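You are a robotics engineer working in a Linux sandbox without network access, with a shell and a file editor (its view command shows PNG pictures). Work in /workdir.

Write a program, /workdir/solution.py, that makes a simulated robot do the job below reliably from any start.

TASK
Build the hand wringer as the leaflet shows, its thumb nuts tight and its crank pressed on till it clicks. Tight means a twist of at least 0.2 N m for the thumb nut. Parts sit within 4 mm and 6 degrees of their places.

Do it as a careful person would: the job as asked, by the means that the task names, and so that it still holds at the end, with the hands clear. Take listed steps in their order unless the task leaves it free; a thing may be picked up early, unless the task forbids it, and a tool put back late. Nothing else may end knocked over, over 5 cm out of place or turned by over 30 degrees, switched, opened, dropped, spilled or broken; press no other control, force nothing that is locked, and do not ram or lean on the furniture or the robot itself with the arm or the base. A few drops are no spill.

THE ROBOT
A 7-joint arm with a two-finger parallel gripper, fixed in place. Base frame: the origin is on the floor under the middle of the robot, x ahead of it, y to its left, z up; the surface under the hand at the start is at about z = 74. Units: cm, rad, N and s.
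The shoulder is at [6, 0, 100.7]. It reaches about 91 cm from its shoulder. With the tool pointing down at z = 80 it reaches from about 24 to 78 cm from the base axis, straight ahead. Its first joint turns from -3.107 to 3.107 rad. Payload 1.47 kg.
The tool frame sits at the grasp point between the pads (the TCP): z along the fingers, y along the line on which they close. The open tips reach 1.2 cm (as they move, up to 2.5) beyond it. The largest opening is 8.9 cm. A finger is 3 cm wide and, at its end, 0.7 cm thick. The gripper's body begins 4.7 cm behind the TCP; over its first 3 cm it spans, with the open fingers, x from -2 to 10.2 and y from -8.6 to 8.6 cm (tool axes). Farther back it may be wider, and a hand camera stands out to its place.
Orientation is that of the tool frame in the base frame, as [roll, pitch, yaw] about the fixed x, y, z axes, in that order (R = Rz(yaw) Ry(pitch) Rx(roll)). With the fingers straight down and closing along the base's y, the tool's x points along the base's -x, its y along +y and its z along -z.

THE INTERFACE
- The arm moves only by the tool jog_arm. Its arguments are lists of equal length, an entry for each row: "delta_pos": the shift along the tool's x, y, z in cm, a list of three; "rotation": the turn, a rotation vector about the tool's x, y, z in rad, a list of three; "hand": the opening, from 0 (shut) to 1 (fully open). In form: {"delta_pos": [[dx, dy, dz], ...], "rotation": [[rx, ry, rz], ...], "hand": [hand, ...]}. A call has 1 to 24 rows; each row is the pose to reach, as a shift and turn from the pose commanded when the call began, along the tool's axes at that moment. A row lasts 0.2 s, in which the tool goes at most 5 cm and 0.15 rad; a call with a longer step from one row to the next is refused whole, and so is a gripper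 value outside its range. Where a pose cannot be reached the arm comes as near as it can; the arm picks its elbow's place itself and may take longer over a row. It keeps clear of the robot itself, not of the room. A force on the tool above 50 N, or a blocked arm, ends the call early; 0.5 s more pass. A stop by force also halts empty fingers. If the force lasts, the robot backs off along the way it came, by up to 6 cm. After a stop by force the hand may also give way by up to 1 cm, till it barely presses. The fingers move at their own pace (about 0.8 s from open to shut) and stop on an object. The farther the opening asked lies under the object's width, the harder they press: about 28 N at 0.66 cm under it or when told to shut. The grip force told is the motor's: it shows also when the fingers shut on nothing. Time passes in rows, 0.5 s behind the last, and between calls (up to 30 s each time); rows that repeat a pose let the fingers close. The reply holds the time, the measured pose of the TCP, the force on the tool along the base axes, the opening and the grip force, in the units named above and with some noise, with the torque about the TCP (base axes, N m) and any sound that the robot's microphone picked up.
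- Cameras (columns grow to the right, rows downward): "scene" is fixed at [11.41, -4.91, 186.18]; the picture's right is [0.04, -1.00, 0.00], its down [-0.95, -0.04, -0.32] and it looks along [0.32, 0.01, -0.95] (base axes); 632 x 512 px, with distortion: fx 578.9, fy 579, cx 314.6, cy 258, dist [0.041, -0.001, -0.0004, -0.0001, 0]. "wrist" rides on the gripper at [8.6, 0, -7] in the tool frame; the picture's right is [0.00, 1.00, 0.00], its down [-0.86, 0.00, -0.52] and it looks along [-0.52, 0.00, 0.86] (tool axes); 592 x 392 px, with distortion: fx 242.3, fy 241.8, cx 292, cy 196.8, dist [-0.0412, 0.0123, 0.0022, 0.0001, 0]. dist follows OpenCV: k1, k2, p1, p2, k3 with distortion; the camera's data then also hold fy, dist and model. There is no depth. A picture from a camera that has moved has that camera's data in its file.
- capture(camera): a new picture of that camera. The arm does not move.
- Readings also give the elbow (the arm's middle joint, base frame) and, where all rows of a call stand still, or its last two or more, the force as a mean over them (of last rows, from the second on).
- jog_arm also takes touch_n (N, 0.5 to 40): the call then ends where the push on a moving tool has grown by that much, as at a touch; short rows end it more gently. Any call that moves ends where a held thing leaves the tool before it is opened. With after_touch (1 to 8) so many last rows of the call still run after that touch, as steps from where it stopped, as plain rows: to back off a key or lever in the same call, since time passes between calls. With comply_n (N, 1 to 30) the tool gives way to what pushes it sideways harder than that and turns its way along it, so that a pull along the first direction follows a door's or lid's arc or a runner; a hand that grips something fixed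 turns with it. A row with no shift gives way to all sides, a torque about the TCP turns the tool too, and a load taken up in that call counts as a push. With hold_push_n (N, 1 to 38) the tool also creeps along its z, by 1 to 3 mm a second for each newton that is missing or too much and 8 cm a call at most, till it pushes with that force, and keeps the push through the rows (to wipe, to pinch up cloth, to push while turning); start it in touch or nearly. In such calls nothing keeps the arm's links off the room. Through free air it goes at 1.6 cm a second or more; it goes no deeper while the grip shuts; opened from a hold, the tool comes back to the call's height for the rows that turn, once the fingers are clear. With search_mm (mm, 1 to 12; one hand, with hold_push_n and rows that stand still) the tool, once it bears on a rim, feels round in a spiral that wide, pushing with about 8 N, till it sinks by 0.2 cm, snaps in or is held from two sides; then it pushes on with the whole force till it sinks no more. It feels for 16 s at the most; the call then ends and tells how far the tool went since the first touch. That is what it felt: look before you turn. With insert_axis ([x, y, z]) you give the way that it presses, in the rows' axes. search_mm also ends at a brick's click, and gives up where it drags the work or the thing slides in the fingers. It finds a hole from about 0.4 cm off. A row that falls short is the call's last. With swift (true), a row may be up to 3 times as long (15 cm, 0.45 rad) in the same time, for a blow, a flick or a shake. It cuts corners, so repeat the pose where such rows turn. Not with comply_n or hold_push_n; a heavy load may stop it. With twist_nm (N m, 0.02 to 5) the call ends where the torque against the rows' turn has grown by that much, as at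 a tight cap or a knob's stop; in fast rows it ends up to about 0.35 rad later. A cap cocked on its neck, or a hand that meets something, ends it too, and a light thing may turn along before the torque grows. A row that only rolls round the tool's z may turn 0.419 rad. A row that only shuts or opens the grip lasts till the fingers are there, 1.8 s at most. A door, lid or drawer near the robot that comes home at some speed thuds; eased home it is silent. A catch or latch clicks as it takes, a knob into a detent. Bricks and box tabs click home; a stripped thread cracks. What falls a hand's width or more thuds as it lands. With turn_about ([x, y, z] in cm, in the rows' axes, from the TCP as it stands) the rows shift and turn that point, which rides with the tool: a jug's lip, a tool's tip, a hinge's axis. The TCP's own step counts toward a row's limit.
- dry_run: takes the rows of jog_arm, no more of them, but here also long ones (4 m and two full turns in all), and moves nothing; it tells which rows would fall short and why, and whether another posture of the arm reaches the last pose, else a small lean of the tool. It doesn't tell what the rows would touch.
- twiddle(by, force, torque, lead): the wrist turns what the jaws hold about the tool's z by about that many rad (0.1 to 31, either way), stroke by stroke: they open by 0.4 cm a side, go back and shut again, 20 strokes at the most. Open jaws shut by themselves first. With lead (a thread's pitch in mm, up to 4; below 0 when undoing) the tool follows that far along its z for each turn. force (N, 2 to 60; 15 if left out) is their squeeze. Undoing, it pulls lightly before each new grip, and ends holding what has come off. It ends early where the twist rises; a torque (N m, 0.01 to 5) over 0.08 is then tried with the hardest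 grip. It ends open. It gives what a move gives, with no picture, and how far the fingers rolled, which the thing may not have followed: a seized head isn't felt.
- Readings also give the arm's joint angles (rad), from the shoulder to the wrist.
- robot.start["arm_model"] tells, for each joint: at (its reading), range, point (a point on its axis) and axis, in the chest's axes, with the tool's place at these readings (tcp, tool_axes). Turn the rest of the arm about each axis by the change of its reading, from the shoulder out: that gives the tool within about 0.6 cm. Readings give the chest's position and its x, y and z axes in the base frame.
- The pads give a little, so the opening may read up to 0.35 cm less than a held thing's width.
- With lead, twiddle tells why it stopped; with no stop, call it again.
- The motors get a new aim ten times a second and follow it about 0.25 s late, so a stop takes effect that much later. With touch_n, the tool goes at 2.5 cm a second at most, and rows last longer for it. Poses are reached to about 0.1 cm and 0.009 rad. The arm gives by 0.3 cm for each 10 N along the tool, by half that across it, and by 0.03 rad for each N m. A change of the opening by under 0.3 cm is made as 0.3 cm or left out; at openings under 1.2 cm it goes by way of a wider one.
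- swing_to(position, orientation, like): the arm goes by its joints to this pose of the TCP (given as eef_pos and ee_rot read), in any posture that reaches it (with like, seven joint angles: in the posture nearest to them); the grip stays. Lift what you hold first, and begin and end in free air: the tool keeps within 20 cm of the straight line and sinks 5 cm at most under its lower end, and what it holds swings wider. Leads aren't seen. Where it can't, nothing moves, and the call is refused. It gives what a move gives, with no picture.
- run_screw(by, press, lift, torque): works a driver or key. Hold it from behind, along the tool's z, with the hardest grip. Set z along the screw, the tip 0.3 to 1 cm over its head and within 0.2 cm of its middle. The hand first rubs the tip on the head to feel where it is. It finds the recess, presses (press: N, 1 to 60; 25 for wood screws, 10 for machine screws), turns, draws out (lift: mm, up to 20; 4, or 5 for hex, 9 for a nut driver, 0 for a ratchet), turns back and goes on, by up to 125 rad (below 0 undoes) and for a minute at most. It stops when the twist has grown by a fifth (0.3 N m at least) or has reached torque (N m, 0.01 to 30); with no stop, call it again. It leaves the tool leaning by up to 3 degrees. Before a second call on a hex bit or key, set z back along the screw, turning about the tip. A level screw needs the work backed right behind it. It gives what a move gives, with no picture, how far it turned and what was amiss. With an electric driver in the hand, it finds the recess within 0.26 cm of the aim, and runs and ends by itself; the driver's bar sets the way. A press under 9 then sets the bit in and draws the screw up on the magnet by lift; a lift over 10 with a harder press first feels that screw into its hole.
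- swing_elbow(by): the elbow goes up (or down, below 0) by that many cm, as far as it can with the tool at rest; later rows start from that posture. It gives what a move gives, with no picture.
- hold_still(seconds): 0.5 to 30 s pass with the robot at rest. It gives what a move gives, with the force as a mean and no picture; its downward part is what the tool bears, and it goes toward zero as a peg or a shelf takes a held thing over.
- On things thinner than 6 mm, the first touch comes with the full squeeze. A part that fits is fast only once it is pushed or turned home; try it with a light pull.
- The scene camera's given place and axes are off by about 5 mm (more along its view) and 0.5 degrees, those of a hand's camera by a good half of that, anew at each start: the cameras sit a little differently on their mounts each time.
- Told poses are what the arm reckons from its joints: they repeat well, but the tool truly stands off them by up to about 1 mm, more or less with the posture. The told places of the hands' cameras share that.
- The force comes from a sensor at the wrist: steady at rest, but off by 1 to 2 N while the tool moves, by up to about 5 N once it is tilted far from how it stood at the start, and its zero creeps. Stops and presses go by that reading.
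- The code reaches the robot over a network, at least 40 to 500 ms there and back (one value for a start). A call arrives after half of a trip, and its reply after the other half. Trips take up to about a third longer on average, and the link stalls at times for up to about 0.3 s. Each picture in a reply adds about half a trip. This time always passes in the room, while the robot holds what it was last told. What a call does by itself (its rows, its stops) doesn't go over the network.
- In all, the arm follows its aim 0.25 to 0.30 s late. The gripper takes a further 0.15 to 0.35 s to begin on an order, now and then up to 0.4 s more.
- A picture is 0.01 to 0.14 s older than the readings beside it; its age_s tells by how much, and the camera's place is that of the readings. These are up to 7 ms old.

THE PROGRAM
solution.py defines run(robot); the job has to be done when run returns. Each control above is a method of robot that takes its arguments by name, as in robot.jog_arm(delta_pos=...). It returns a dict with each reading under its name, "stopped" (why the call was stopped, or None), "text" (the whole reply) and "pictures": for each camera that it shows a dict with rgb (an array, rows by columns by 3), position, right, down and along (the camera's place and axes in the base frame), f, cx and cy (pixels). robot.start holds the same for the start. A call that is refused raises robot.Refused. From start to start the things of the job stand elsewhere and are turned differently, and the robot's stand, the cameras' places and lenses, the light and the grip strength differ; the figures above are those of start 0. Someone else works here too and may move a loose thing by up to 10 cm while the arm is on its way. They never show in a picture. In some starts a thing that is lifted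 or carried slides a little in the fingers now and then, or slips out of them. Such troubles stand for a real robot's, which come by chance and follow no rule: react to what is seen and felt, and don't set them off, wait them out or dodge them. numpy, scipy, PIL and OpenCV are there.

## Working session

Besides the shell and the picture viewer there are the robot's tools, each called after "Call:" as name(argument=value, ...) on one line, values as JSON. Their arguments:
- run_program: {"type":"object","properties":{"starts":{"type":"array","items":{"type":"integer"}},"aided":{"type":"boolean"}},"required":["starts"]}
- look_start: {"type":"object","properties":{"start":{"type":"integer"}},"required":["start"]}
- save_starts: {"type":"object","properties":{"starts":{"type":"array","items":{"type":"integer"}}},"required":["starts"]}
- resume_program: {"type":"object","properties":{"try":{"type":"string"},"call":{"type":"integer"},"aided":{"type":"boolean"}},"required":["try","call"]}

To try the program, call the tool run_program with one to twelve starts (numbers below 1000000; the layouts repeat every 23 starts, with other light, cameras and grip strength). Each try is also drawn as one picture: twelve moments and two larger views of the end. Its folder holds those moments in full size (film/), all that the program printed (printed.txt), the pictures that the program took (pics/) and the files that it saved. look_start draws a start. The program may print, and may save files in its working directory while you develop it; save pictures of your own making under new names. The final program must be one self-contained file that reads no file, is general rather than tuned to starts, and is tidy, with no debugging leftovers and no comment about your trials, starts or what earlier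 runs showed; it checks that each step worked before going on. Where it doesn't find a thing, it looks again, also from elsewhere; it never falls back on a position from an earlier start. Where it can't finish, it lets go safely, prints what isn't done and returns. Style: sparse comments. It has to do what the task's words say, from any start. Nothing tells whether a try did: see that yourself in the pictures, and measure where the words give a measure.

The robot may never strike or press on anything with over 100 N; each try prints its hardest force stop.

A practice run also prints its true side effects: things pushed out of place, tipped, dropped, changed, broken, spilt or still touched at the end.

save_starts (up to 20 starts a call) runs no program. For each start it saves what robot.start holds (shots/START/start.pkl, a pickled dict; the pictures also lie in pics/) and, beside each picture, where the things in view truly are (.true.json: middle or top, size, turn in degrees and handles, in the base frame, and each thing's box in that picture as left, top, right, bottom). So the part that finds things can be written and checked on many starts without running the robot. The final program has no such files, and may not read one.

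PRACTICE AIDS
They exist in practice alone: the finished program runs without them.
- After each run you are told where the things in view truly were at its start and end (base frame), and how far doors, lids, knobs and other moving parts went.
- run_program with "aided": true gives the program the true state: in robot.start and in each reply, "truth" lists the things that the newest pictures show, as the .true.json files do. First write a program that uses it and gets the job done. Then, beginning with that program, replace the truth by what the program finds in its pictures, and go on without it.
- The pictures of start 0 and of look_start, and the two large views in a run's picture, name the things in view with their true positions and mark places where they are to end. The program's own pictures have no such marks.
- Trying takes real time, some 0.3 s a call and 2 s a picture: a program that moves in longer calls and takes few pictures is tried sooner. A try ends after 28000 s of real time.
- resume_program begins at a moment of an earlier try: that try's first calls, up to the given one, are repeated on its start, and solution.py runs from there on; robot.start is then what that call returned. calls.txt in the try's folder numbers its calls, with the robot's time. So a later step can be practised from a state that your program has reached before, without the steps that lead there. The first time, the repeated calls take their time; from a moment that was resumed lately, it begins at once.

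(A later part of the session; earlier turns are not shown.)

```bash
cd /workdir; ls; wc -l src/*; cat src/a_base.py src/b_kin.py src/c_shape.py src/d_kinds.py
```

```text
exp
pics
runs
shots
solution.py
src
start0
tmp
   95 src/a_base.py
   69 src/b_kin.py
  101 src/c_shape.py
  249 src/d_kinds.py
   42 src/e2_colour.py
   88 src/e_view.py
  202 src/f_fit.py
   87 src/g_find.py
  162 src/h_world.py
  167 src/i_arm.py
  222 src/j_sight.py
  185 src/k_plan.py
  309 src/l_job.py
 1978 total
import collections
import contextlib
import copy
import functools
import itertools
import math

import cv2
import numpy as np
from scipy import ndimage
from scipy.spatial.transform import Rotation

UP = np.array([0.0, 0.0, 1.0])
TABLE, BOARD, BED_TOP = 74.0, 0.9, 2.1
ROD_X, ROD_Y, ROD_TOP, COLLAR = 11.5, 3.0, 17.05, 15.1
OPEN = 8.88
CAMERA = np.array([8.625, 0.0, -7.0])
CAMERA_TILT = 0.5434


class Trouble(Exception):
    """A step did not work."""


def unit(v):
    v = np.asarray(v, float)
    return v / (np.linalg.norm(v, axis=-1, keepdims=True) + 1e-12)


def wrap(a, period=2 * math.pi):
    return (a + period / 2) % period - period / 2


def turn(w):
    return cv2.Rodrigues(np.asarray(w, float))[0]


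def rotvec(R):
    return Rotation.from_matrix(R).as_rotvec()


def rx(a):
    return turn([a, 0, 0])


def ry(a):
    return turn([0, a, 0])


def rz(a):
    return turn([0, 0, a])


def pose(p=(0, 0, 0), R=None):
    T = np.eye(4)
    T[:3, 3] = p
    if R is not None:
        T[:3, :3] = R
    return T


def inv(T):
    return pose(-T[:3, :3].T @ T[:3, 3], T[:3, :3].T)


def apply(T, X):
    return np.asarray(X, float) @ T[:3, :3].T + T[:3, 3]


def moved(T, d):
    return pose(T[:3, 3] + d, T[:3, :3])


def between(A, B, f):
    return pose(A[:3, 3] + f * (B[:3, 3] - A[:3, 3]), A[:3, :3] @ turn(f * rotvec(A[:3, :3].T @ B[:3, :3])))


def apart(A, B):
    return np.linalg.norm(A[:3, 3] - B[:3, 3]), np.linalg.norm(rotvec(A[:3, :3].T @ B[:3, :3]))


def heading(v):
    return math.atan2(v[1], v[0])


def flat(a):
    return np.array([math.cos(a), math.sin(a), 0.0])


def downward(yaw, lean=0.0):
    """Tool axes with the camera facing `yaw` and the fingers leaning that way by `lean`."""
    return rz(yaw) @ ry(-lean) @ np.diag([-1.0, 1.0, -1.0])


LENS = pose(CAMERA, ry(-CAMERA_TILT) @ rz(math.pi / 2))


class Kinematics:
    def __init__(self, start):
        m = start["arm_model"]
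        chest = pose(start["chest position"], np.array(start["chest axes"]).T)
        self.at = np.array(m["at"])
        self.lo, self.hi = np.array(m["range"]).T
        self.point = apply(chest, m["point"])
        self.axis = unit(np.array(m["axis"]) @ chest[:3, :3].T)
        u, _, vt = np.linalg.svd(np.array(m["tool_axes"]).T)
        self.tool = chest @ pose(m["tcp"], u @ vt)
        self.shoulder = self.point[1]

    def forward(self, q):
        R, t = np.eye(3), np.zeros(3)
        points, axes = np.zeros((7, 3)), np.zeros((7, 3))
        for i in range(7):
            points[i], axes[i] = R @ self.point[i] + t, R @ self.axis[i]
            R = R @ turn(self.axis[i] * (q[i] - self.at[i]))
            t = points[i] - R @ self.point[i]
        return pose(t, R) @ self.tool, points, axes

    def links(self, q):
        """The forearm and wrist as balls [x, y, z, radius]."""
        T, points, _ = self.forward(q)
        wrist = points[5] + (points[6] - points[5]) @ (np.eye(3) - np.outer(T[:3, 2], T[:3, 2]))
        X = np.vstack([np.linspace(points[3], points[5], 6), wrist])
        return np.c_[X, np.full(len(X), 6.5)]

    def descend(self, T, q, rest, margin, anyway=False):
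        lo, hi = self.lo + margin, self.hi - margin
        lo[3], hi[3] = 0.68, 2.75
        pull = np.array([0.0, 0.0, 1.0, 0.0, 0.3, 0.0, 0.0])
        q = np.clip(q, lo, hi)
        for i in range(60):
            F, points, axes = self.forward(q)
            e = np.r_[(T[:3, 3] - F[:3, 3]) / 30, cv2.Rodrigues(T[:3, :3] @ F[:3, :3].T)[0].ravel()]
            if i > 12 and e @ e < 1e-7:
                return q
            J = np.vstack([np.cross(axes, F[:3, 3] - points).T / 30, axes.T])
            want = 0.5 * pull * (rest - q) * (i < 12)
            free = np.ones(7)
            for _ in range(3):
                A = J * free
                dq = want * free + A.T @ np.linalg.solve(A @ A.T + 1e-3 * np.eye(6), e - A @ want)
                stuck = ((q <= lo) & (dq < 0)) | ((q >= hi) & (dq > 0))
                if not stuck.any():
                    break
                free[stuck] = 0
            q = np.clip(q + dq * min(1.0, 0.4 / (np.abs(dq).max() + 1e-9)), lo, hi)
        return q if anyway else None

    def solve(self, T, near=None, margin=0.3):
        """Elbow-up joint angles for a tool pose, well inside the limits; None if there are none."""
        out = heading(T[:3, 3] - self.shoulder)
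        roll = wrap(out - heading(T[:3, 0]))
        seeds = [(0.0, roll)]
        if abs(roll) > 2.2:
            seeds += [(s * 0.7, s * 2.5) for s in (-1, 1)] + [(-s * 0.7, s * 2.5) for s in (-1, 1)]
        best, best_cost = None, np.inf
        for swivel, q7 in seeds:
            rest = np.array([out, 0.3, swivel, 1.6, 0.0, 1.2, q7])
            q = self.descend(T, rest.copy(), rest, margin)
            if q is not None:
                cost = abs(q[2]) + abs(q[4]) + (0 if near is None else 0.3 * np.abs(q - near).max())
                if cost < best_cost:
                    best, best_cost = q, cost
        return best


class Shape:
    """A part's edges, round outlines and solids, in its own axes."""

    def __init__(self, step=0.3):
        self.step = step
        self.points, self.tangents = np.zeros((0, 3)), np.zeros((0, 3))
        self.cones, self.boxes, self.rounds = [], [], []

    def add(self, points, tangents):
        self.points = np.vstack([self.points, points])
        self.tangents = np.vstack([self.tangents, np.broadcast_to(tangents, points.shape)])

    def fractions(self, length):
        n = max(2, int(length / self.step + 0.37))
        return ((np.arange(n) + 0.7) / (n + 0.4))[:, None]

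    def line(self, a, b):
        a, b = np.array(a, float), np.array(b, float)
        self.add(a + (b - a) * self.fractions(np.linalg.norm(b - a)), unit(b - a))

    def ring(self, centre, axis, radius, start=0.0, sweep=2 * math.pi, n=24):
        u, v = np.eye(3)[(axis + 1) % 3], np.eye(3)[(axis + 2) % 3]
        a = (start + sweep * (np.arange(n) + 0.5) / n)[:, None]
        self.add(centre + radius * (np.cos(a) * u + np.sin(a) * v), np.cos(a) * v - np.sin(a) * u)

    def outline(self, corners, z):
        for a, b in zip(corners, corners[1:] + corners[:1]):
            self.line((*a, z), (*b, z))

    def prism(self, corners, lo, hi):
        self.outline(corners, lo)
        self.outline(corners, hi)
        for c in corners:
            self.line((*c, lo), (*c, hi))

    def box(self, lo, hi):
        self.boxes.append((np.array(lo, float), np.array(hi, float)))

    def rod(self, centre, axis, lo, hi, radius, end_radius=None, rings=(0, 1)):
        ends = [np.array(centre, float) + np.eye(3)[axis] * t for t in (lo, hi)]
        radii = (radius, end_radius or radius)
        f = self.fractions(hi - lo)
        self.cones.append((ends[0] + (ends[1] - ends[0]) * f, axis, radii[0] + (radii[1] - radii[0]) * f))
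        self.rounds.append((np.array(centre, float), axis, lo, hi, sum(radii) / 2))
        for i in rings:
            self.ring(ends[i], axis, radii[i], n=24 if radius > 0.6 else 12)

    def edges(self, eye):
        """Points and tangents of all edges, with the outlines of round solids as seen from `eye`."""
        points, tangents = [self.points], [self.tangents]
        for spine, axis, radius in self.cones:
            a = np.eye(3)[axis]
            d = (eye - spine[0]) * (1 - a)
            s = np.minimum(radius / (np.linalg.norm(d) + 1e-9), 1.0)
            d = unit(d)
            side = np.cross(a, d)
            for sign in (-1, 1):
                points.append(spine + radius * (s * d + sign * np.sqrt(1 - s * s) * side))
                tangents.append(np.broadcast_to(a, spine.shape))
        return np.vstack(points), np.vstack(tangents)

    def entry(self, X, D, grow=0.0):
        """The least t >= 0 at which each ray X + t D is inside a solid; inf if it never is."""
        D = np.where(np.abs(D) < 1e-9, 1e-9, D)
        X = np.broadcast_to(X, D.shape)
        best = np.full(len(D), np.inf)
        for lo, hi in self.boxes:
            g = np.maximum(grow, (lo - hi) * 0.45)
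            a, b = (lo - g - X) / D, (hi + g - X) / D
            near, far = np.maximum(np.minimum(a, b).max(1), 0), np.maximum(a, b).min(1)
            best = np.where(near < far, np.minimum(best, near), best)
        for centre, axis, lo, hi, radius in self.rounds:
            Y = X - centre
            i, j = (axis + 1) % 3, (axis + 2) % 3
            A = D[:, i] ** 2 + D[:, j] ** 2
            B = D[:, i] * Y[:, i] + D[:, j] * Y[:, j]
            root = np.sqrt(np.maximum(B * B - A * (Y[:, i] ** 2 + Y[:, j] ** 2 - (radius + grow) ** 2), 0))
            a, b = (lo - grow - Y[:, axis]) / D[:, axis], (hi + grow - Y[:, axis]) / D[:, axis]
            near = np.maximum(np.maximum(np.minimum(a, b), (-B - root) / A), 0)
            far = np.minimum(np.maximum(a, b), (-B + root) / A)
            best = np.where(near < far, np.minimum(best, near), best)
        return best

    def distance(self, X):
        """Distance of points from the solids, negative inside."""
        best = np.full(len(X), np.inf)
        for lo, hi in self.boxes:
            d = np.maximum(lo - X, X - hi)
            best = np.minimum(best, np.linalg.norm(np.maximum(d, 0), axis=1) + np.minimum(d.max(1), 0))
        for centre, axis, lo, hi, radius in self.rounds:
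            Y = X - centre
            a = np.maximum(lo - Y[:, axis], Y[:, axis] - hi)
            r = np.hypot(Y[:, (axis + 1) % 3], Y[:, (axis + 2) % 3]) - radius
            best = np.minimum(best, np.hypot(np.maximum(a, 0), np.maximum(r, 0)) + np.minimum(np.maximum(a, r), 0))
        return best


def rectangle(x, y):
    return [(-x, -y), (x, -y), (x, y), (-x, y)]


# The closing direction (None: any across the part's axis), the width, and where the fingertips may go:
# spots on the part, with shifts across the fingers and along them.
Grip = collections.namedtuple("Grip", "across width spots sideways deeper", defaults=((0.0,), (0.0,)))


class Kind(Shape):
    """A kind of part: its shape, colours, ways of lying, like turns and places to grip."""

    def __init__(self, name, count, colours, step, axis=None):
        super().__init__(step)
        self.name, self.count, self.colours, self.axis = name, count, colours.split(), axis
        self.rests, self.twins, self.grips = [np.eye(3)], [np.eye(3), rz(math.pi)], []
        self.lookalike = None

    def hull(self):
        points = [np.array(list(itertools.product(*zip(lo, hi)))) for lo, hi in self.boxes]
        rims = Shape()
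        for centre, axis, lo, hi, radius in self.rounds:
            for t in (lo, hi):
                rims.ring(centre + np.eye(3)[axis] * t, axis, radius, start=-math.pi / 16, n=16)
        return np.vstack(points + [rims.points])

    def middle(self):
        return (self.hull.min(0) + self.hull.max(0)) / 2

    def radius(self):
        return np.linalg.norm(self.hull - self.middle, axis=1).max()

    def skin(self):
        return np.vstack([self.hull, self.edges(np.array([70.0, 80.0, 90.0]))[0][::3]])

    def marrow(self):
        X = self.middle + np.ptp(self.hull, axis=0) * (np.random.default_rng(0).random((1500, 3)) - 0.5)
        return X[self.distance(X) < -0.18][:120]

    def resting(self, R, xy, level):
        """The pose with axes R whose middle is over xy and whose lowest point is at `level`."""
        return pose([*(np.asarray(xy[:2]) - (R @ self.middle)[:2]), level - (self.hull @ R[2]).min()], R)


def make_bed():
    k = Kind("bed", 1, "green", 0.6)
    k.box((-14.5, -6.5, 0), (14.5, 6.5, 2.0))
    k.outline(rectangle(14.43, 6.45), 2.0)
    k.outline(rectangle(9.37, 3.17), 2.36)
    k.outline(rectangle(9.11, 2.91), 2.36)
    for x, y in rectangle(ROD_X, ROD_Y):
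        k.rod((x, y, 0), 2, 2.0, ROD_TOP, 0.4, rings=(1,))
    return k


def make_pan():
    k = Kind("drip pan", 1, "pale", 0.5)
    k.box((-8.98, -2.82, 0), (8.98, 2.82, 1.52))
    k.outline(rectangle(8.98, 2.79), 0)
    k.outline(rectangle(8.98, 2.79), 1.52)
    k.outline(rectangle(8.7, 2.58), 1.52)
    k.grips = [Grip(1, 5.6, [(0, 0, 0.7)], (0.0, 1.5))]
    return k


def make_block(name, colour, height, grooves):
    k = Kind(name, 2, colour, 0.3)
    k.box((-1.08, -4.15, 0), (1.08, 4.15, height))
    k.prism(rectangle(1.08, 4.17), 0, height)
    for z, side in itertools.product((0, height), (-1, 1)):
        k.ring((0, side * ROD_Y, z), 2, 0.44, n=12)
        if z in grooves:
            k.line((-1.08, side * 0.56, z), (1.08, side * 0.56, z))
    for z, x in itertools.product(grooves, (-1.08, 1.08)):
        k.ring((x, 0, z), 0, 0.56, math.pi * (z > 0), math.pi, n=6)
    k.rests += [ry(math.pi / 2), rx(math.pi / 2)]
    depths = sorted({round(z, 1) for z in (height - 0.7, height - 1.3, height / 2, 0.7)})
    k.grips = [Grip(0, 2.2, [(0, y, z) for y in (0, -1.3, 1.3, -2.6, 2.6) for z in depths]),
               Grip(1, 8.25, [(0, 0, z) for z in depths], (0.0, -0.7, 0.7), (0.0, 0.6))]
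    return k


def make_pedestal():
    k = make_block("pedestal block", "green", 4.93, [4.93])
    k.rests.append(ry(math.pi))
    k.lookalike = pose((0, 0, 4.93), ry(math.pi))
    return k


def make_wood():
    k = make_block("wooden block", "brown", 4.03, [0, 4.03])
    k.twins += [rx(math.pi), ry(math.pi)]
    return k


def make_pressure():
    k = make_block("pressure block", "red", 1.72, [0])
    k.box((-1.03, -1.27, 1.03), (1.03, 1.27, 3.51))
    k.prism(rectangle(1.03, 1.25), 1.72, 3.51)
    k.grips.append(Grip(0, 2.15, [(0, 0, 2.3)]))
    return k


def make_roller(name, colour, end):
    k = Kind(name, 1, colour, 0.5, axis=0)
    k.rod((0, 0, 0), 0, -9.68, 9.68, 2.0)
    k.rod((0, 0, 0), 0, -10.15, 10.15, 0.8, rings=())
    k.rod((0, 0, 0), 0, -12.87, end, 0.5)
    k.grips = [Grip(None, 4.0, [(0, 0, 0)], (1.5, 0.0), (1.0,))]
    return k


def make_drive():
    k = make_roller("drive roller", "pale", 16.2)
    k.rod((0, 0, 0), 0, 14.28, COLLAR, 0.85)
    k.twins, k.lookalike = [np.eye(3)], pose(R=rz(math.pi))
    return k


def make_idle():
    return make_roller("idle roller", "tan", 12.87)


def make_bridge():
    k = Kind("bridge", 1, "red", 0.4)
    half = [(10.4, -1.5), (10.4, -4.18), (12.6, -4.18), (12.6, 4.18), (10.4, 4.18), (10.4, 1.5)]
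    k.prism(half + [(-x, -y) for x, y in half], 0, 0.66)
    k.prism(rectangle(7.42, 0.65), 0.66, 2.42)
    k.box((-12.6, -1.5, 0), (12.6, 1.5, 0.8))
    k.box((10.4, -4.2, 0), (12.6, 4.2, 0.8))
    k.box((-12.6, -4.2, 0), (-10.4, 4.2, 0.8))
    k.box((-7.5, -0.7, 0), (7.5, 0.7, 2.6))
    for x, y in rectangle(ROD_X, ROD_Y):
        k.ring((x, y, 0.66), 2, 0.45, n=12)
    k.grips = [Grip(1, 1.4, [(0, 0, z) for z in (1.1, 1.5, 1.9)])]
    return k


def make_spring():
    k = Kind("spring", 4, "black", 0.2, axis=2)
    k.rod((0, 0, 0), 2, 0, 2.25, 0.72)
    k.rests.append(ry(math.pi / 2))
    k.twins = [np.eye(3), rx(math.pi)]
    k.grips = [Grip(None, 1.5, [(0, 0, 1.15)], (0.0, -0.5, 0.5, -1.0, 1.0), (0.0, 0.45))]
    return k


def make_nut():
    k = Kind("thumb nut", 4, "brass", 0.2, axis=2)
    k.rod((0, 0, 0), 2, 0.43, 1.54, 1.28)
    k.rod((0, 0, 0), 2, 0, 0.43, 0.84, rings=(0,))
    for z in (0, 1.54):
        k.ring((0, 0, z), 2, 0.38, n=12)
    k.rests += [ry(math.pi / 2), ry(math.pi)]
    k.grips = [Grip(None, 2.6, [(0, 0, 1.0)], (0.0, -0.5, 0.5, -1.0, 1.0), (0.0, 0.45))]
    k.twins, k.lookalike = [np.eye(3)], pose((0, 0, 1.54), ry(math.pi))
    return k


def make_crank():
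    k = Kind("crank", 1, "red brown", 0.25)
    k.rod((0, 0, 0), 0, 0, 1.83, 1.06)
    k.ring((0, 0, 0), 0, 0.61, n=12)
    k.box((0.92, -0.7, -4.6), (1.52, 0.7, 0))
    for x, y in itertools.product((0.92, 1.52), (-0.7, 0.7)):
        k.line((x, y, -0.9), (x, y, -3.9))
    k.rod((0, 0, -4.6), 0, 0.84, 1.56, 0.95)
    k.rod((0, 0, -4.6), 0, 1.7, 3.0, 0.75, 0.88, rings=())
    k.rod((0, 0, -4.6), 0, 3.0, 4.5, 0.88, 1.0, rings=())
    k.rod((0, 0, -4.6), 0, 4.5, 6.0, 1.0, 1.05, rings=())
    k.rod((0, 0, -4.6), 0, 6.0, 6.47, 0.86, rings=(1,))
    k.rests = [rx(math.pi / 2), rx(-math.pi / 2)]
    k.grips = [Grip(2, 6.7, [(x, 0, -2.27) for x in (1.8, 2.2)], deeper=(0.67,))]
    k.twins = [np.eye(3)]
    return k


def make_leaflet():
    k = Kind("leaflet", 1, "pale", 0.8)
    k.box((0, -21, 0), (0.4, 21, 29.7))
    for y, z in ((-21, 0.2), (21, 29.7)):
        k.line((0, -21, z), (0, 21, z))
        k.line((0, y, 0), (0, y, 29.7))
    k.rests = [ry(math.pi / 6)]
    k.twins = [np.eye(3)]
    return k


def make_fingers():
    """The outline of the open fingers, in the tool's axes."""
    k = Kind("fingers", 1, "black", 0.1)
    k.box((-2, -5, -8), (3, 5, -4.7))
    for side in (-1, 1):
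        k.line((1.56, side * 4.7, 1.01), (1.56, side * 5.1, 1.01))
        k.line((1.1, side * 4.39, 0.97), (-1.1, side * 4.39, 0.97))
        k.line((-1.3, side * 4.39, 0.8), (-1.3, side * 4.39, -1.2))
        k.line((1.56, side * 5.15, 1.0), (1.56, side * 5.15, 0.0))
    return k


def make_board(name, half_width, pegs=(), chocks=()):
    k = Kind(name, 1, "wood", 0.8)
    k.box((-17, -half_width, 0), (17, half_width, BOARD))
    k.outline(rectangle(17, half_width), BOARD)
    for y in pegs:
        k.rod((2.5, y, 0), 2, BOARD, BOARD + 1.0, 0.25, rings=(1,))
        k.twins, k.lookalike = [np.eye(3)], pose(R=rz(math.pi))
    studs = [(2.5, y) for y in pegs] + [corner for x in (6, 8) for y in chocks for corner in rectangle(x, y)]
    k.studs = np.array([(x, y, BOARD + 0.4) for x, y in studs])
    return k


BED, PAN, BRIDGE, CRANK, LEAFLET = make_bed(), make_pan(), make_bridge(), make_crank(), make_leaflet()
PEDESTAL, WOOD, PRESSURE = make_pedestal(), make_wood(), make_pressure()
DRIVE, IDLE, SPRING, NUT = make_drive(), make_idle(), make_spring(), make_nut()
FINGERS = make_fingers()
BOARDS = [make_board("roller board", 15, chocks=(3, 6, 10, 13)),
          make_board("parts board", 13, pegs=(-8.7, -2.9, 2.9, 8.7))]
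SCENERY = [LEAFLET] + BOARDS
PARTS = [BRIDGE, DRIVE, IDLE, PAN, PEDESTAL, WOOD, PRESSURE, CRANK, NUT, SPRING]


class Thing:
    def __init__(self, kind, T):
        self.kind, self.T = kind, T
        self.score, self.evidence, self.seat = 0.0, 0.0, None

    @property
    def middle(self):
        return apply(self.T, self.kind.middle)

    def distance(self, X):
        return self.kind.distance(apply(inv(self.T), X))

    def beyond(self, xy):
        """How far points lie outside the footprint of a board or the bed."""
        return (np.abs((xy - self.T[:2, 3]) @ self.T[:2, :2]) - self.kind.boxes[0][1][:2]).max(-1)

    def entry(self, X, D, grow=0.0):
        back = inv(self.T)
        return self.kind.entry(apply(back, X), D @ back[:3, :3].T, grow)

    def clashes(self, other):
        if np.linalg.norm(self.middle - other.middle) > self.kind.radius + other.kind.radius:
            return False
        return any(b.distance(apply(a.T, a.kind.marrow)).min() < -0.15 for a, b in ((self, other), (other, self)))
```

```bash
cd /workdir; cat src/i_arm.py src/k_plan.py
```

```text
class Lost(Trouble):
    """The held part left the fingers."""

    def __init__(self, thing):
        super().__init__(f"the {thing.kind.name} slipped out of the fingers")
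        self.thing = thing


class NoWay(Trouble):
    """The arm cannot get to a pose."""


class Arm:
    """Moves the hand, keeping it and its load clear of what is known."""

    def __init__(self, robot, world):
        self.robot, self.world, self.kin = robot, world, Kinematics(robot.start)
        self.load, self.grasp = None, None
        self.read(robot.start)
        self.aim = self.T
        self.opening = 0.0 if self.reply["gripper_force"] > 10 else min(OPEN, self.width)

    def read(self, reply):
        self.reply = reply
        self.T = pose(reply["eef_pos"], Rotation.from_euler("xyz", reply["ee_rot"]).as_matrix())
        self.q, self.width = np.array(reply["joint angles"]), reply["grip_width"]
        self.force = np.array(reply.get("mean force", reply["ft_force"]))
        self.stopped, self.heard = reply["stopped"] or "", str(reply.get("heard", ""))
        if self.load:
            self.load.T = self.T @ inv(self.grasp)

    def after(self, reply, goal):
        self.read(reply)
        self.aim = self.T if self.stopped else goal
        if self.load and ("left the tool" in self.stopped or (self.opening == 0 and self.width < 0.5)):
            lost, self.load = self.load, None
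            raise Lost(lost)
        return not self.stopped

    def rows(self, poses, **options):
        """Runs through the poses; False if something stopped the tool."""
        for i in range(0, len(poses), 24):
            steps = [inv(self.aim) @ T for T in poses[i:i + 24]]
            reply = self.robot.jog_arm(delta_pos=[D[:3, 3].tolist() for D in steps],
                                       rotation=[rotvec(D[:3, :3]).tolist() for D in steps],
                                       hand=[self.opening / OPEN] * len(steps), **options)
            if not self.after(reply, poses[i:i + 24][-1]):
                return False
        return True

    def line(self, T, step=3.0, rest=0, **options):
        start, (far, angle) = self.aim, apart(self.aim, T)
        n = int(max(far / step, angle / 0.12)) + 1
        done = self.rows([between(start, T, (i + 1) / n) for i in range(n)] + [T] * rest, **options)
        if "as far along" in self.stopped:
            self.aim = between(start, T, (self.T - start)[:3, 3] @ (T - start)[:3, 3] / (far * far + 1e-9))
        return done

    def grip(self, opening):
        if min(OPEN, opening) != self.opening:
            self.opening = min(OPEN, opening)
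            self.rows([self.aim] * 3)

    def release(self, opening):
        self.load = None
        self.grip(opening)

    def twiddle(self, by, **options):
        self.load = None
        self.read(self.robot.twiddle(by=by, **options))
        self.aim, self.opening = self.T, self.width

    def bulk(self, T, q=None):
        """The hand at T, with its load and forearm, as balls."""
        balls = [placed(T, hand_balls(round(self.width, 1)))]
        if self.load:
            balls.append(specks(apply(T @ inv(self.grasp), self.load.kind.skin)))
        if q is not None:
            balls.append(self.kin.links(q))
        return np.vstack(balls)

    def room(self, T, q=None):
        return self.world.clearance(self.bulk(T, q), skip=[self.load])

    def can_stand(self, T):
        q = self.kin.solve(T, self.q)
        return q is not None and self.room(T, q) >= 2.0

    def clear_line(self, A, B, margin):
        far, angle = apart(A, B)
        n = int(max(far / 2, angle / 0.15)) + 1
        ends = min(self.room(A), self.room(B))
        return all(self.room(between(A, B, i / n)) >= min(margin, ends - 0.15) for i in range(1, n))

    def gate(self, T, height):
        """A pose at `height` or more over T, drawn in towards the shoulder as far as needed, and its joints."""
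        inward = -unit((T[:3, 3] - self.kin.shoulder) * [1, 1, 0])
        for pull in (0, 3, 6, 10, 15):
            G = moved(T, UP * max(0.0, height - T[2, 3]) + inward * pull)
            q = self.kin.solve(G, self.q)
            if q is not None and self.clear_line(T, G, 1.0):
                return G, q
        return None, None

    def sweep(self, a, b):
        """Waypoints for going by the joints from a to b; None if that passes close to anything."""
        n = int(np.abs(b - a).max() / 0.05) + 2
        path = [a + (b - a) * f for f in np.linspace(0, 1, n)]
        poses = [self.kin.forward(q)[0] for q in path]
        if any(self.world.headroom(self.bulk(T, q)) < 0 or self.room(T, q) < 3.0 for T, q in zip(poses, path)):
            return None
        for pieces in range(1, 6):
            marks = np.linspace(0, n - 1, pieces + 1).round().astype(int)
            if all(self.bow(poses[i:j + 1]) < 9 for i, j in zip(marks, marks[1:])):
                break
        return [(poses[i], path[i]) for i in marks[1:]]

    @staticmethod
    def bow(poses):
        X = np.array([T[:3, 3] for T in poses])
        sag = min(X[0, 2], X[-1, 2]) - X[:, 2].min()
        return max(np.linalg.norm(X - np.linspace(X[0], X[-1], len(X)), axis=1).max(), 3 * sag)

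    def swing(self, T, q, halvings=2):
        try:
            reply = self.robot.swing_to(position=T[:3, 3].tolist(), like=q.tolist(),
                                        orientation=Rotation.from_matrix(T[:3, :3]).as_euler("xyz").tolist())
        except self.robot.Refused as why:
            if not halvings:
                raise NoWay(f"a swing was refused: {why}")
            half = (self.q + q) / 2
            self.swing(self.kin.forward(half)[0], half, halvings - 1)
            self.swing(T, q, halvings - 1)
            return
        if not self.after(reply, T):
            raise Trouble(f"a swing was stopped: {self.stopped}")

    def travel(self, T):
        """Goes to T through free air."""
        q = self.kin.solve(T, self.q)
        if q is None:
            raise NoWay("a pose is out of reach")
        if np.abs(q - self.q).max() > 0.9 or apart(self.aim, T)[0] > 18 or not self.clear_line(self.aim, T, 2.0):
            self.cross(T)
        for _ in range(2):
            if apart(self.aim, self.T)[0] > 0.25:
                self.aim = self.T
            if max(apart(self.aim, T)) > 0.005 and not self.line(T):
                raise Trouble(f"the way was blocked: {self.stopped}")
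        if apart(self.T, T)[0] > 0.5:
            raise NoWay("the arm fell short")

    def cross(self, T):
        for height in np.arange(min(self.aim[2, 3], T[2, 3]), TABLE + 45, 3.0):
            (A, _), (B, b) = self.gate(self.aim, height), self.gate(T, height)
            if A is None or B is None:
                continue
            stops = self.sweep(self.kin.descend(A, self.q, self.q, 0.0, True), b)
            if stops:
                if apart(self.aim, A)[0] > 0.01 and not self.line(A):
                    raise Trouble(f"the way up was blocked: {self.stopped}")
                for stop in stops[:-1] + [(B, b)]:
                    self.swing(*stop)
                return
        raise NoWay("there is no free way")


Take = collections.namedtuple("Take", "cost grasp width opening")
Put = collections.namedtuple("Put", "cost goal drop opening")
THREADED = (PEDESTAL, WOOD, PRESSURE, SPRING, BRIDGE)
PAD = np.array([(x, 0.0, -z) for x in np.arange(-1.3, 1.31, 0.2) for z in np.arange(0.15, 2.8, 0.2)])


def closings(thing, grip):
    """The directions, in the part's axes, along which the fingers may close, each with the way down."""
    kind, up = thing.kind, thing.T[2, :3]
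    if grip.across is not None:
        lines = [s * np.eye(3)[grip.across] for s in (1, -1)]
        downs = np.vstack([np.eye(3), -np.eye(3)])
        return [(y, downs[(downs @ up + 9 * np.abs(downs @ y)).argmin()]) for y in lines if abs(y @ up) < 0.45]
    axis = np.eye(3)[kind.axis]
    if abs(axis @ up) > 0.7:
        down = -axis * np.sign(axis @ up)
        return [(flat(a), down) for a in np.radians(np.arange(0, 360, 15))]
    y = unit(np.cross(axis, up))
    return [(s * y, unit(np.cross(axis, y))) for s in (1, -1)]


def hold_cost(kind, grasp, width):
    """How poor a grip is: by the pads' area on the part and their distance from its middle."""
    X = apply(grasp, PAD + [0, 0, tip(width)])
    gaps = np.array([kind.distance(X + s * width / 2 * grasp[:3, 1]) for s in (-1, 1)])
    touch = gaps < (0.04 + gaps.min(1, keepdims=True))
    if gaps.min() < -0.2 or gaps.min(1).max() > 0.15 or touch.sum(1).min() < 5:
        return np.inf
    lever = np.linalg.norm(np.mean([X[t].mean(0) for t in touch], axis=0) - kind.middle)
    return 12 / touch.sum(1).min() + (0.12 * lever if kind.radius < 8 else 0.0)


def lean_cost(down):
    return (np.arccos(np.clip(down, -1, 1)) / 0.8) ** 2


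def grasps(thing):
    """All ways to grip the thing as it lies: (cost, tool pose in its axes, width), cheapest first."""
    kind, up, found = thing.kind, thing.T[2, :3], []
    floor = (kind.hull @ up).min() + 0.25
    for grip in kind.grips:
        for (y, down), lean in itertools.product(closings(thing, grip), (0, 12, -12, 30, -30, 45, -45, 60, -60)):
            z = turn(y * math.radians(lean)) @ down
            x = np.cross(y, z)
            for spot, (i, side), depth in itertools.product(grip.spots, enumerate(grip.sideways), grip.deeper):
                point = np.array(spot) + side * x + depth * z
                point = point + unit(up - y * (up @ y)) * max(0.0, floor - point @ up + 1.5 * abs(x @ up))
                grasp = pose(point - z * tip(grip.width), np.c_[x, y, z])
                cost = hold_cost(kind, grasp, grip.width) + lean_cost(-z @ up) + 0.15 * (i > 0) + 2 * abs(y @ up)
                if cost < np.inf and -z @ up > 0.4:
                    found.append((cost + (grip.width > 8), grasp, grip.width))
    return sorted(found, key=lambda f: f[0])


def centred(grasp, slack=0.25):
    """Whether the tool's axis is the part's, as it must be to screw a nut on."""
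    return grasp[2, 2] < -0.997 and np.linalg.norm(apply(inv(grasp), UP)[:2]) < slack


def variants(kind, T):
    """All poses in which the part looks as it does at T."""
    turns = [np.eye(3)] if kind.axis is None else [turn(np.eye(3)[kind.axis] * a) for a in np.radians(range(0, 360, 15))]
    pivot = kind.middle if kind.axis != 0 else np.zeros(3)
    return [T @ pose(pivot - R @ pivot, R) for R in (twin @ spin for twin in kind.twins for spin in turns)]


def rise_for(kind, seat):
    """How far over its seat a part is clear of the rods."""
    return 4.0 if kind is CRANK else ROD_TOP + 1.0 - seat[2, 3] - kind.hull[:, 2].min()


def flips(kind, R):
    """How many quarter turns a part with axes R lacks to stand as it does in the wringer."""
    if kind.axis == 0 or kind is CRANK:
        return 0
    return round(math.acos(np.clip(max(R[2] @ twin[2] for twin in kind.twins), -1, 1)) / (math.pi / 2))


class Planner:
    """Chooses how to take a part and how to put it down."""

    def __init__(self, arm, world):
        self.arm, self.world = arm, world

    def way_in(self, T, width, heights, thing, open_skip):
        """The cost of going straight down to T and closing or opening there, and the opening for it."""
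        shut = self.world.clearance(placed(T, hand_balls(round(width, 1))), [thing], 0.6)
        best, opening = -1.0, None
        for extra in (1.4, 0.7) if shut > 0.1 else ():
            trial = round(min(OPEN, width + extra), 1)
            balls = np.vstack([placed(moved(T, UP * h), hand_balls(trial)) for h in heights])
            gap = min(shut, self.world.clearance(balls, open_skip, 0.6))
            if gap > best:
                best, opening = gap, trial
            if gap >= min(shut, 0.35):
                break
        return (2.5 * (0.6 - best) if best > 0.1 else np.inf), opening

    def reach_cost(self, T, rise, thing):
        """How awkward T and the pose `rise` over it are for the arm."""
        q = self.arm.kin.solve(T)
        if q is None or self.world.clearance(self.arm.kin.links(q), [thing]) < 1.5:
            return np.inf
        if self.arm.kin.descend(moved(T, UP * rise), q, q, 0.2) is None:
            return np.inf
        return np.abs(q) @ [0, 0, 0.3, 0, 0.2, 0, 0.15] + 0.4 * max(0.0, abs(q[6]) - 1.9) + max(0.0, 0.95 - q[3])

    def put(self, thing, grasp, width, goals, bound=np.inf):
        """The best of the goals [(cost, pose, heights from which it may be let go, height of the way in)]."""
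        P = np.array([goal[1] for goal in goals]).reshape(-1, 4, 4) @ grasp
        costs = np.array([goal[0] for goal in goals]) + 0.6 * lean_cost(-P[:, 2, 2])
        costs[P[:, 2, 2] > -0.25] = np.inf
        balls = hand_balls(round(width, 1))
        lowest = (P[:, 2, :3] @ balls[:, :3].T - balls[:, 3]).min(1) + P[:, 2, 3]
        best = None
        for i in np.argsort(costs):
            _, goal, drops, rise = goals[i]
            for drop in drops:
                cost = costs[i] + 0.7 * drop
                if cost >= bound or lowest[i] + drop < TABLE + 0.1:
                    continue
                tight, opening = self.way_in(moved(P[i], UP * drop), width, np.arange(0, rise - drop + 1, 1.7),
                                             thing, [thing])
                if cost + tight < bound:
                    cost += tight + self.reach_cost(P[i], rise, thing)
                    if cost < bound:
                        best, bound = Put(cost, goal, drop, opening), cost - 0.1
                    break
        return best

    def plan(self, thing, goals, usable=lambda grasp: True, bound=12.0):
        """The best way to take the thing to one of the goals, as (Take, Put); None if there is none."""
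        best = None
        for cost, grasp, width in grasps(thing):
            if cost >= bound:
                break
            if not usable(grasp):
                continue
            T = thing.T @ grasp
            tight, opening = self.way_in(T, width, (0, 1.5, 3, 5), thing, [])
            if cost + tight < bound:
                cost += tight + self.reach_cost(T, 5.0, thing)
                put = self.put(thing, grasp, width, goals, bound - cost) if cost < bound else None
                if put:
                    best, bound = (Take(cost, grasp, width, opening), put), cost + put.cost - 0.1
        return best

    def seat_goals(self, kind, seat):
        """The ways for a part to sit at its seat, which is given in the bed's axes."""
        T = self.world.of(BED)[0].T @ seat
        rise = rise_for(kind, seat)
        drops = [d for d in (0, 0.4, 0.8, 1.5, 2.5, 4.5) if d == 0 or (kind in THREADED and d < rise - 2.5)]
        poses = [T @ pose(R=rx(a)) for a in (1.57, -1.57, 1.25, -1.25)] if kind is CRANK else variants(kind, T)
        return [(0.0, V, drops, rise) for V in poses]

    def clutter(self, thing):
        """Points on everything else that stands on the boards or near them."""
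        return np.vstack([apply(t.T, t.kind.studs if t.kind in BOARDS else t.kind.skin)
                          for t in self.world.things if t is not thing])

    def free_spots(self, thing, clutter):
        """The roomiest places on the boards for setting a part down."""
        X = np.array([apply(board.T, (x, y, BOARD)) for board in self.world.things if board.kind in BOARDS
                      for x in np.arange(-12, 13, 3.0) for y in np.arange(-9, 10, 3.0)]).reshape(-1, 3)
        room = np.linalg.norm(X[:, None, :2] - clutter[:, :2], axis=2).min(1).clip(0, thing.kind.radius + 8)
        merit = room - 0.25 * np.abs(np.linalg.norm((X - self.arm.kin.shoulder)[:, :2], axis=1) - 50)
        spots = []
        for i in np.argsort(-merit):
            if room[i] > min(thing.kind.radius + 1, 5) and all(np.linalg.norm(X[i] - s) > 7 for s in spots):
                spots.append(X[i])
        return spots[:3]

    def rest_goals(self, thing):
        """Ways to set a part down in the open, the nearer to upright the better."""
        kind, clutter, goals = thing.kind, self.clutter(thing), []
        for (rank, spot), rest, yaw in itertools.product(enumerate(self.free_spots(thing, clutter)), kind.rests,
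                                                         np.radians(range(0, 360, 45))):
            T = kind.resting(rz(yaw + heading(spot - self.arm.kin.shoulder)) @ rest, spot, spot[2])
            if Thing(kind, T).distance(clutter).min() > 1.0:
                cost = 4.0 * flips(kind, rest) + 0.3 * rank
                upright = kind.axis is not None and abs(rest[2, kind.axis]) > 0.9
                goals += [(cost, V, (0, 0.4), 4.0) for V in variants(kind, T)[::24 if upright else 1]]
        return goals
```

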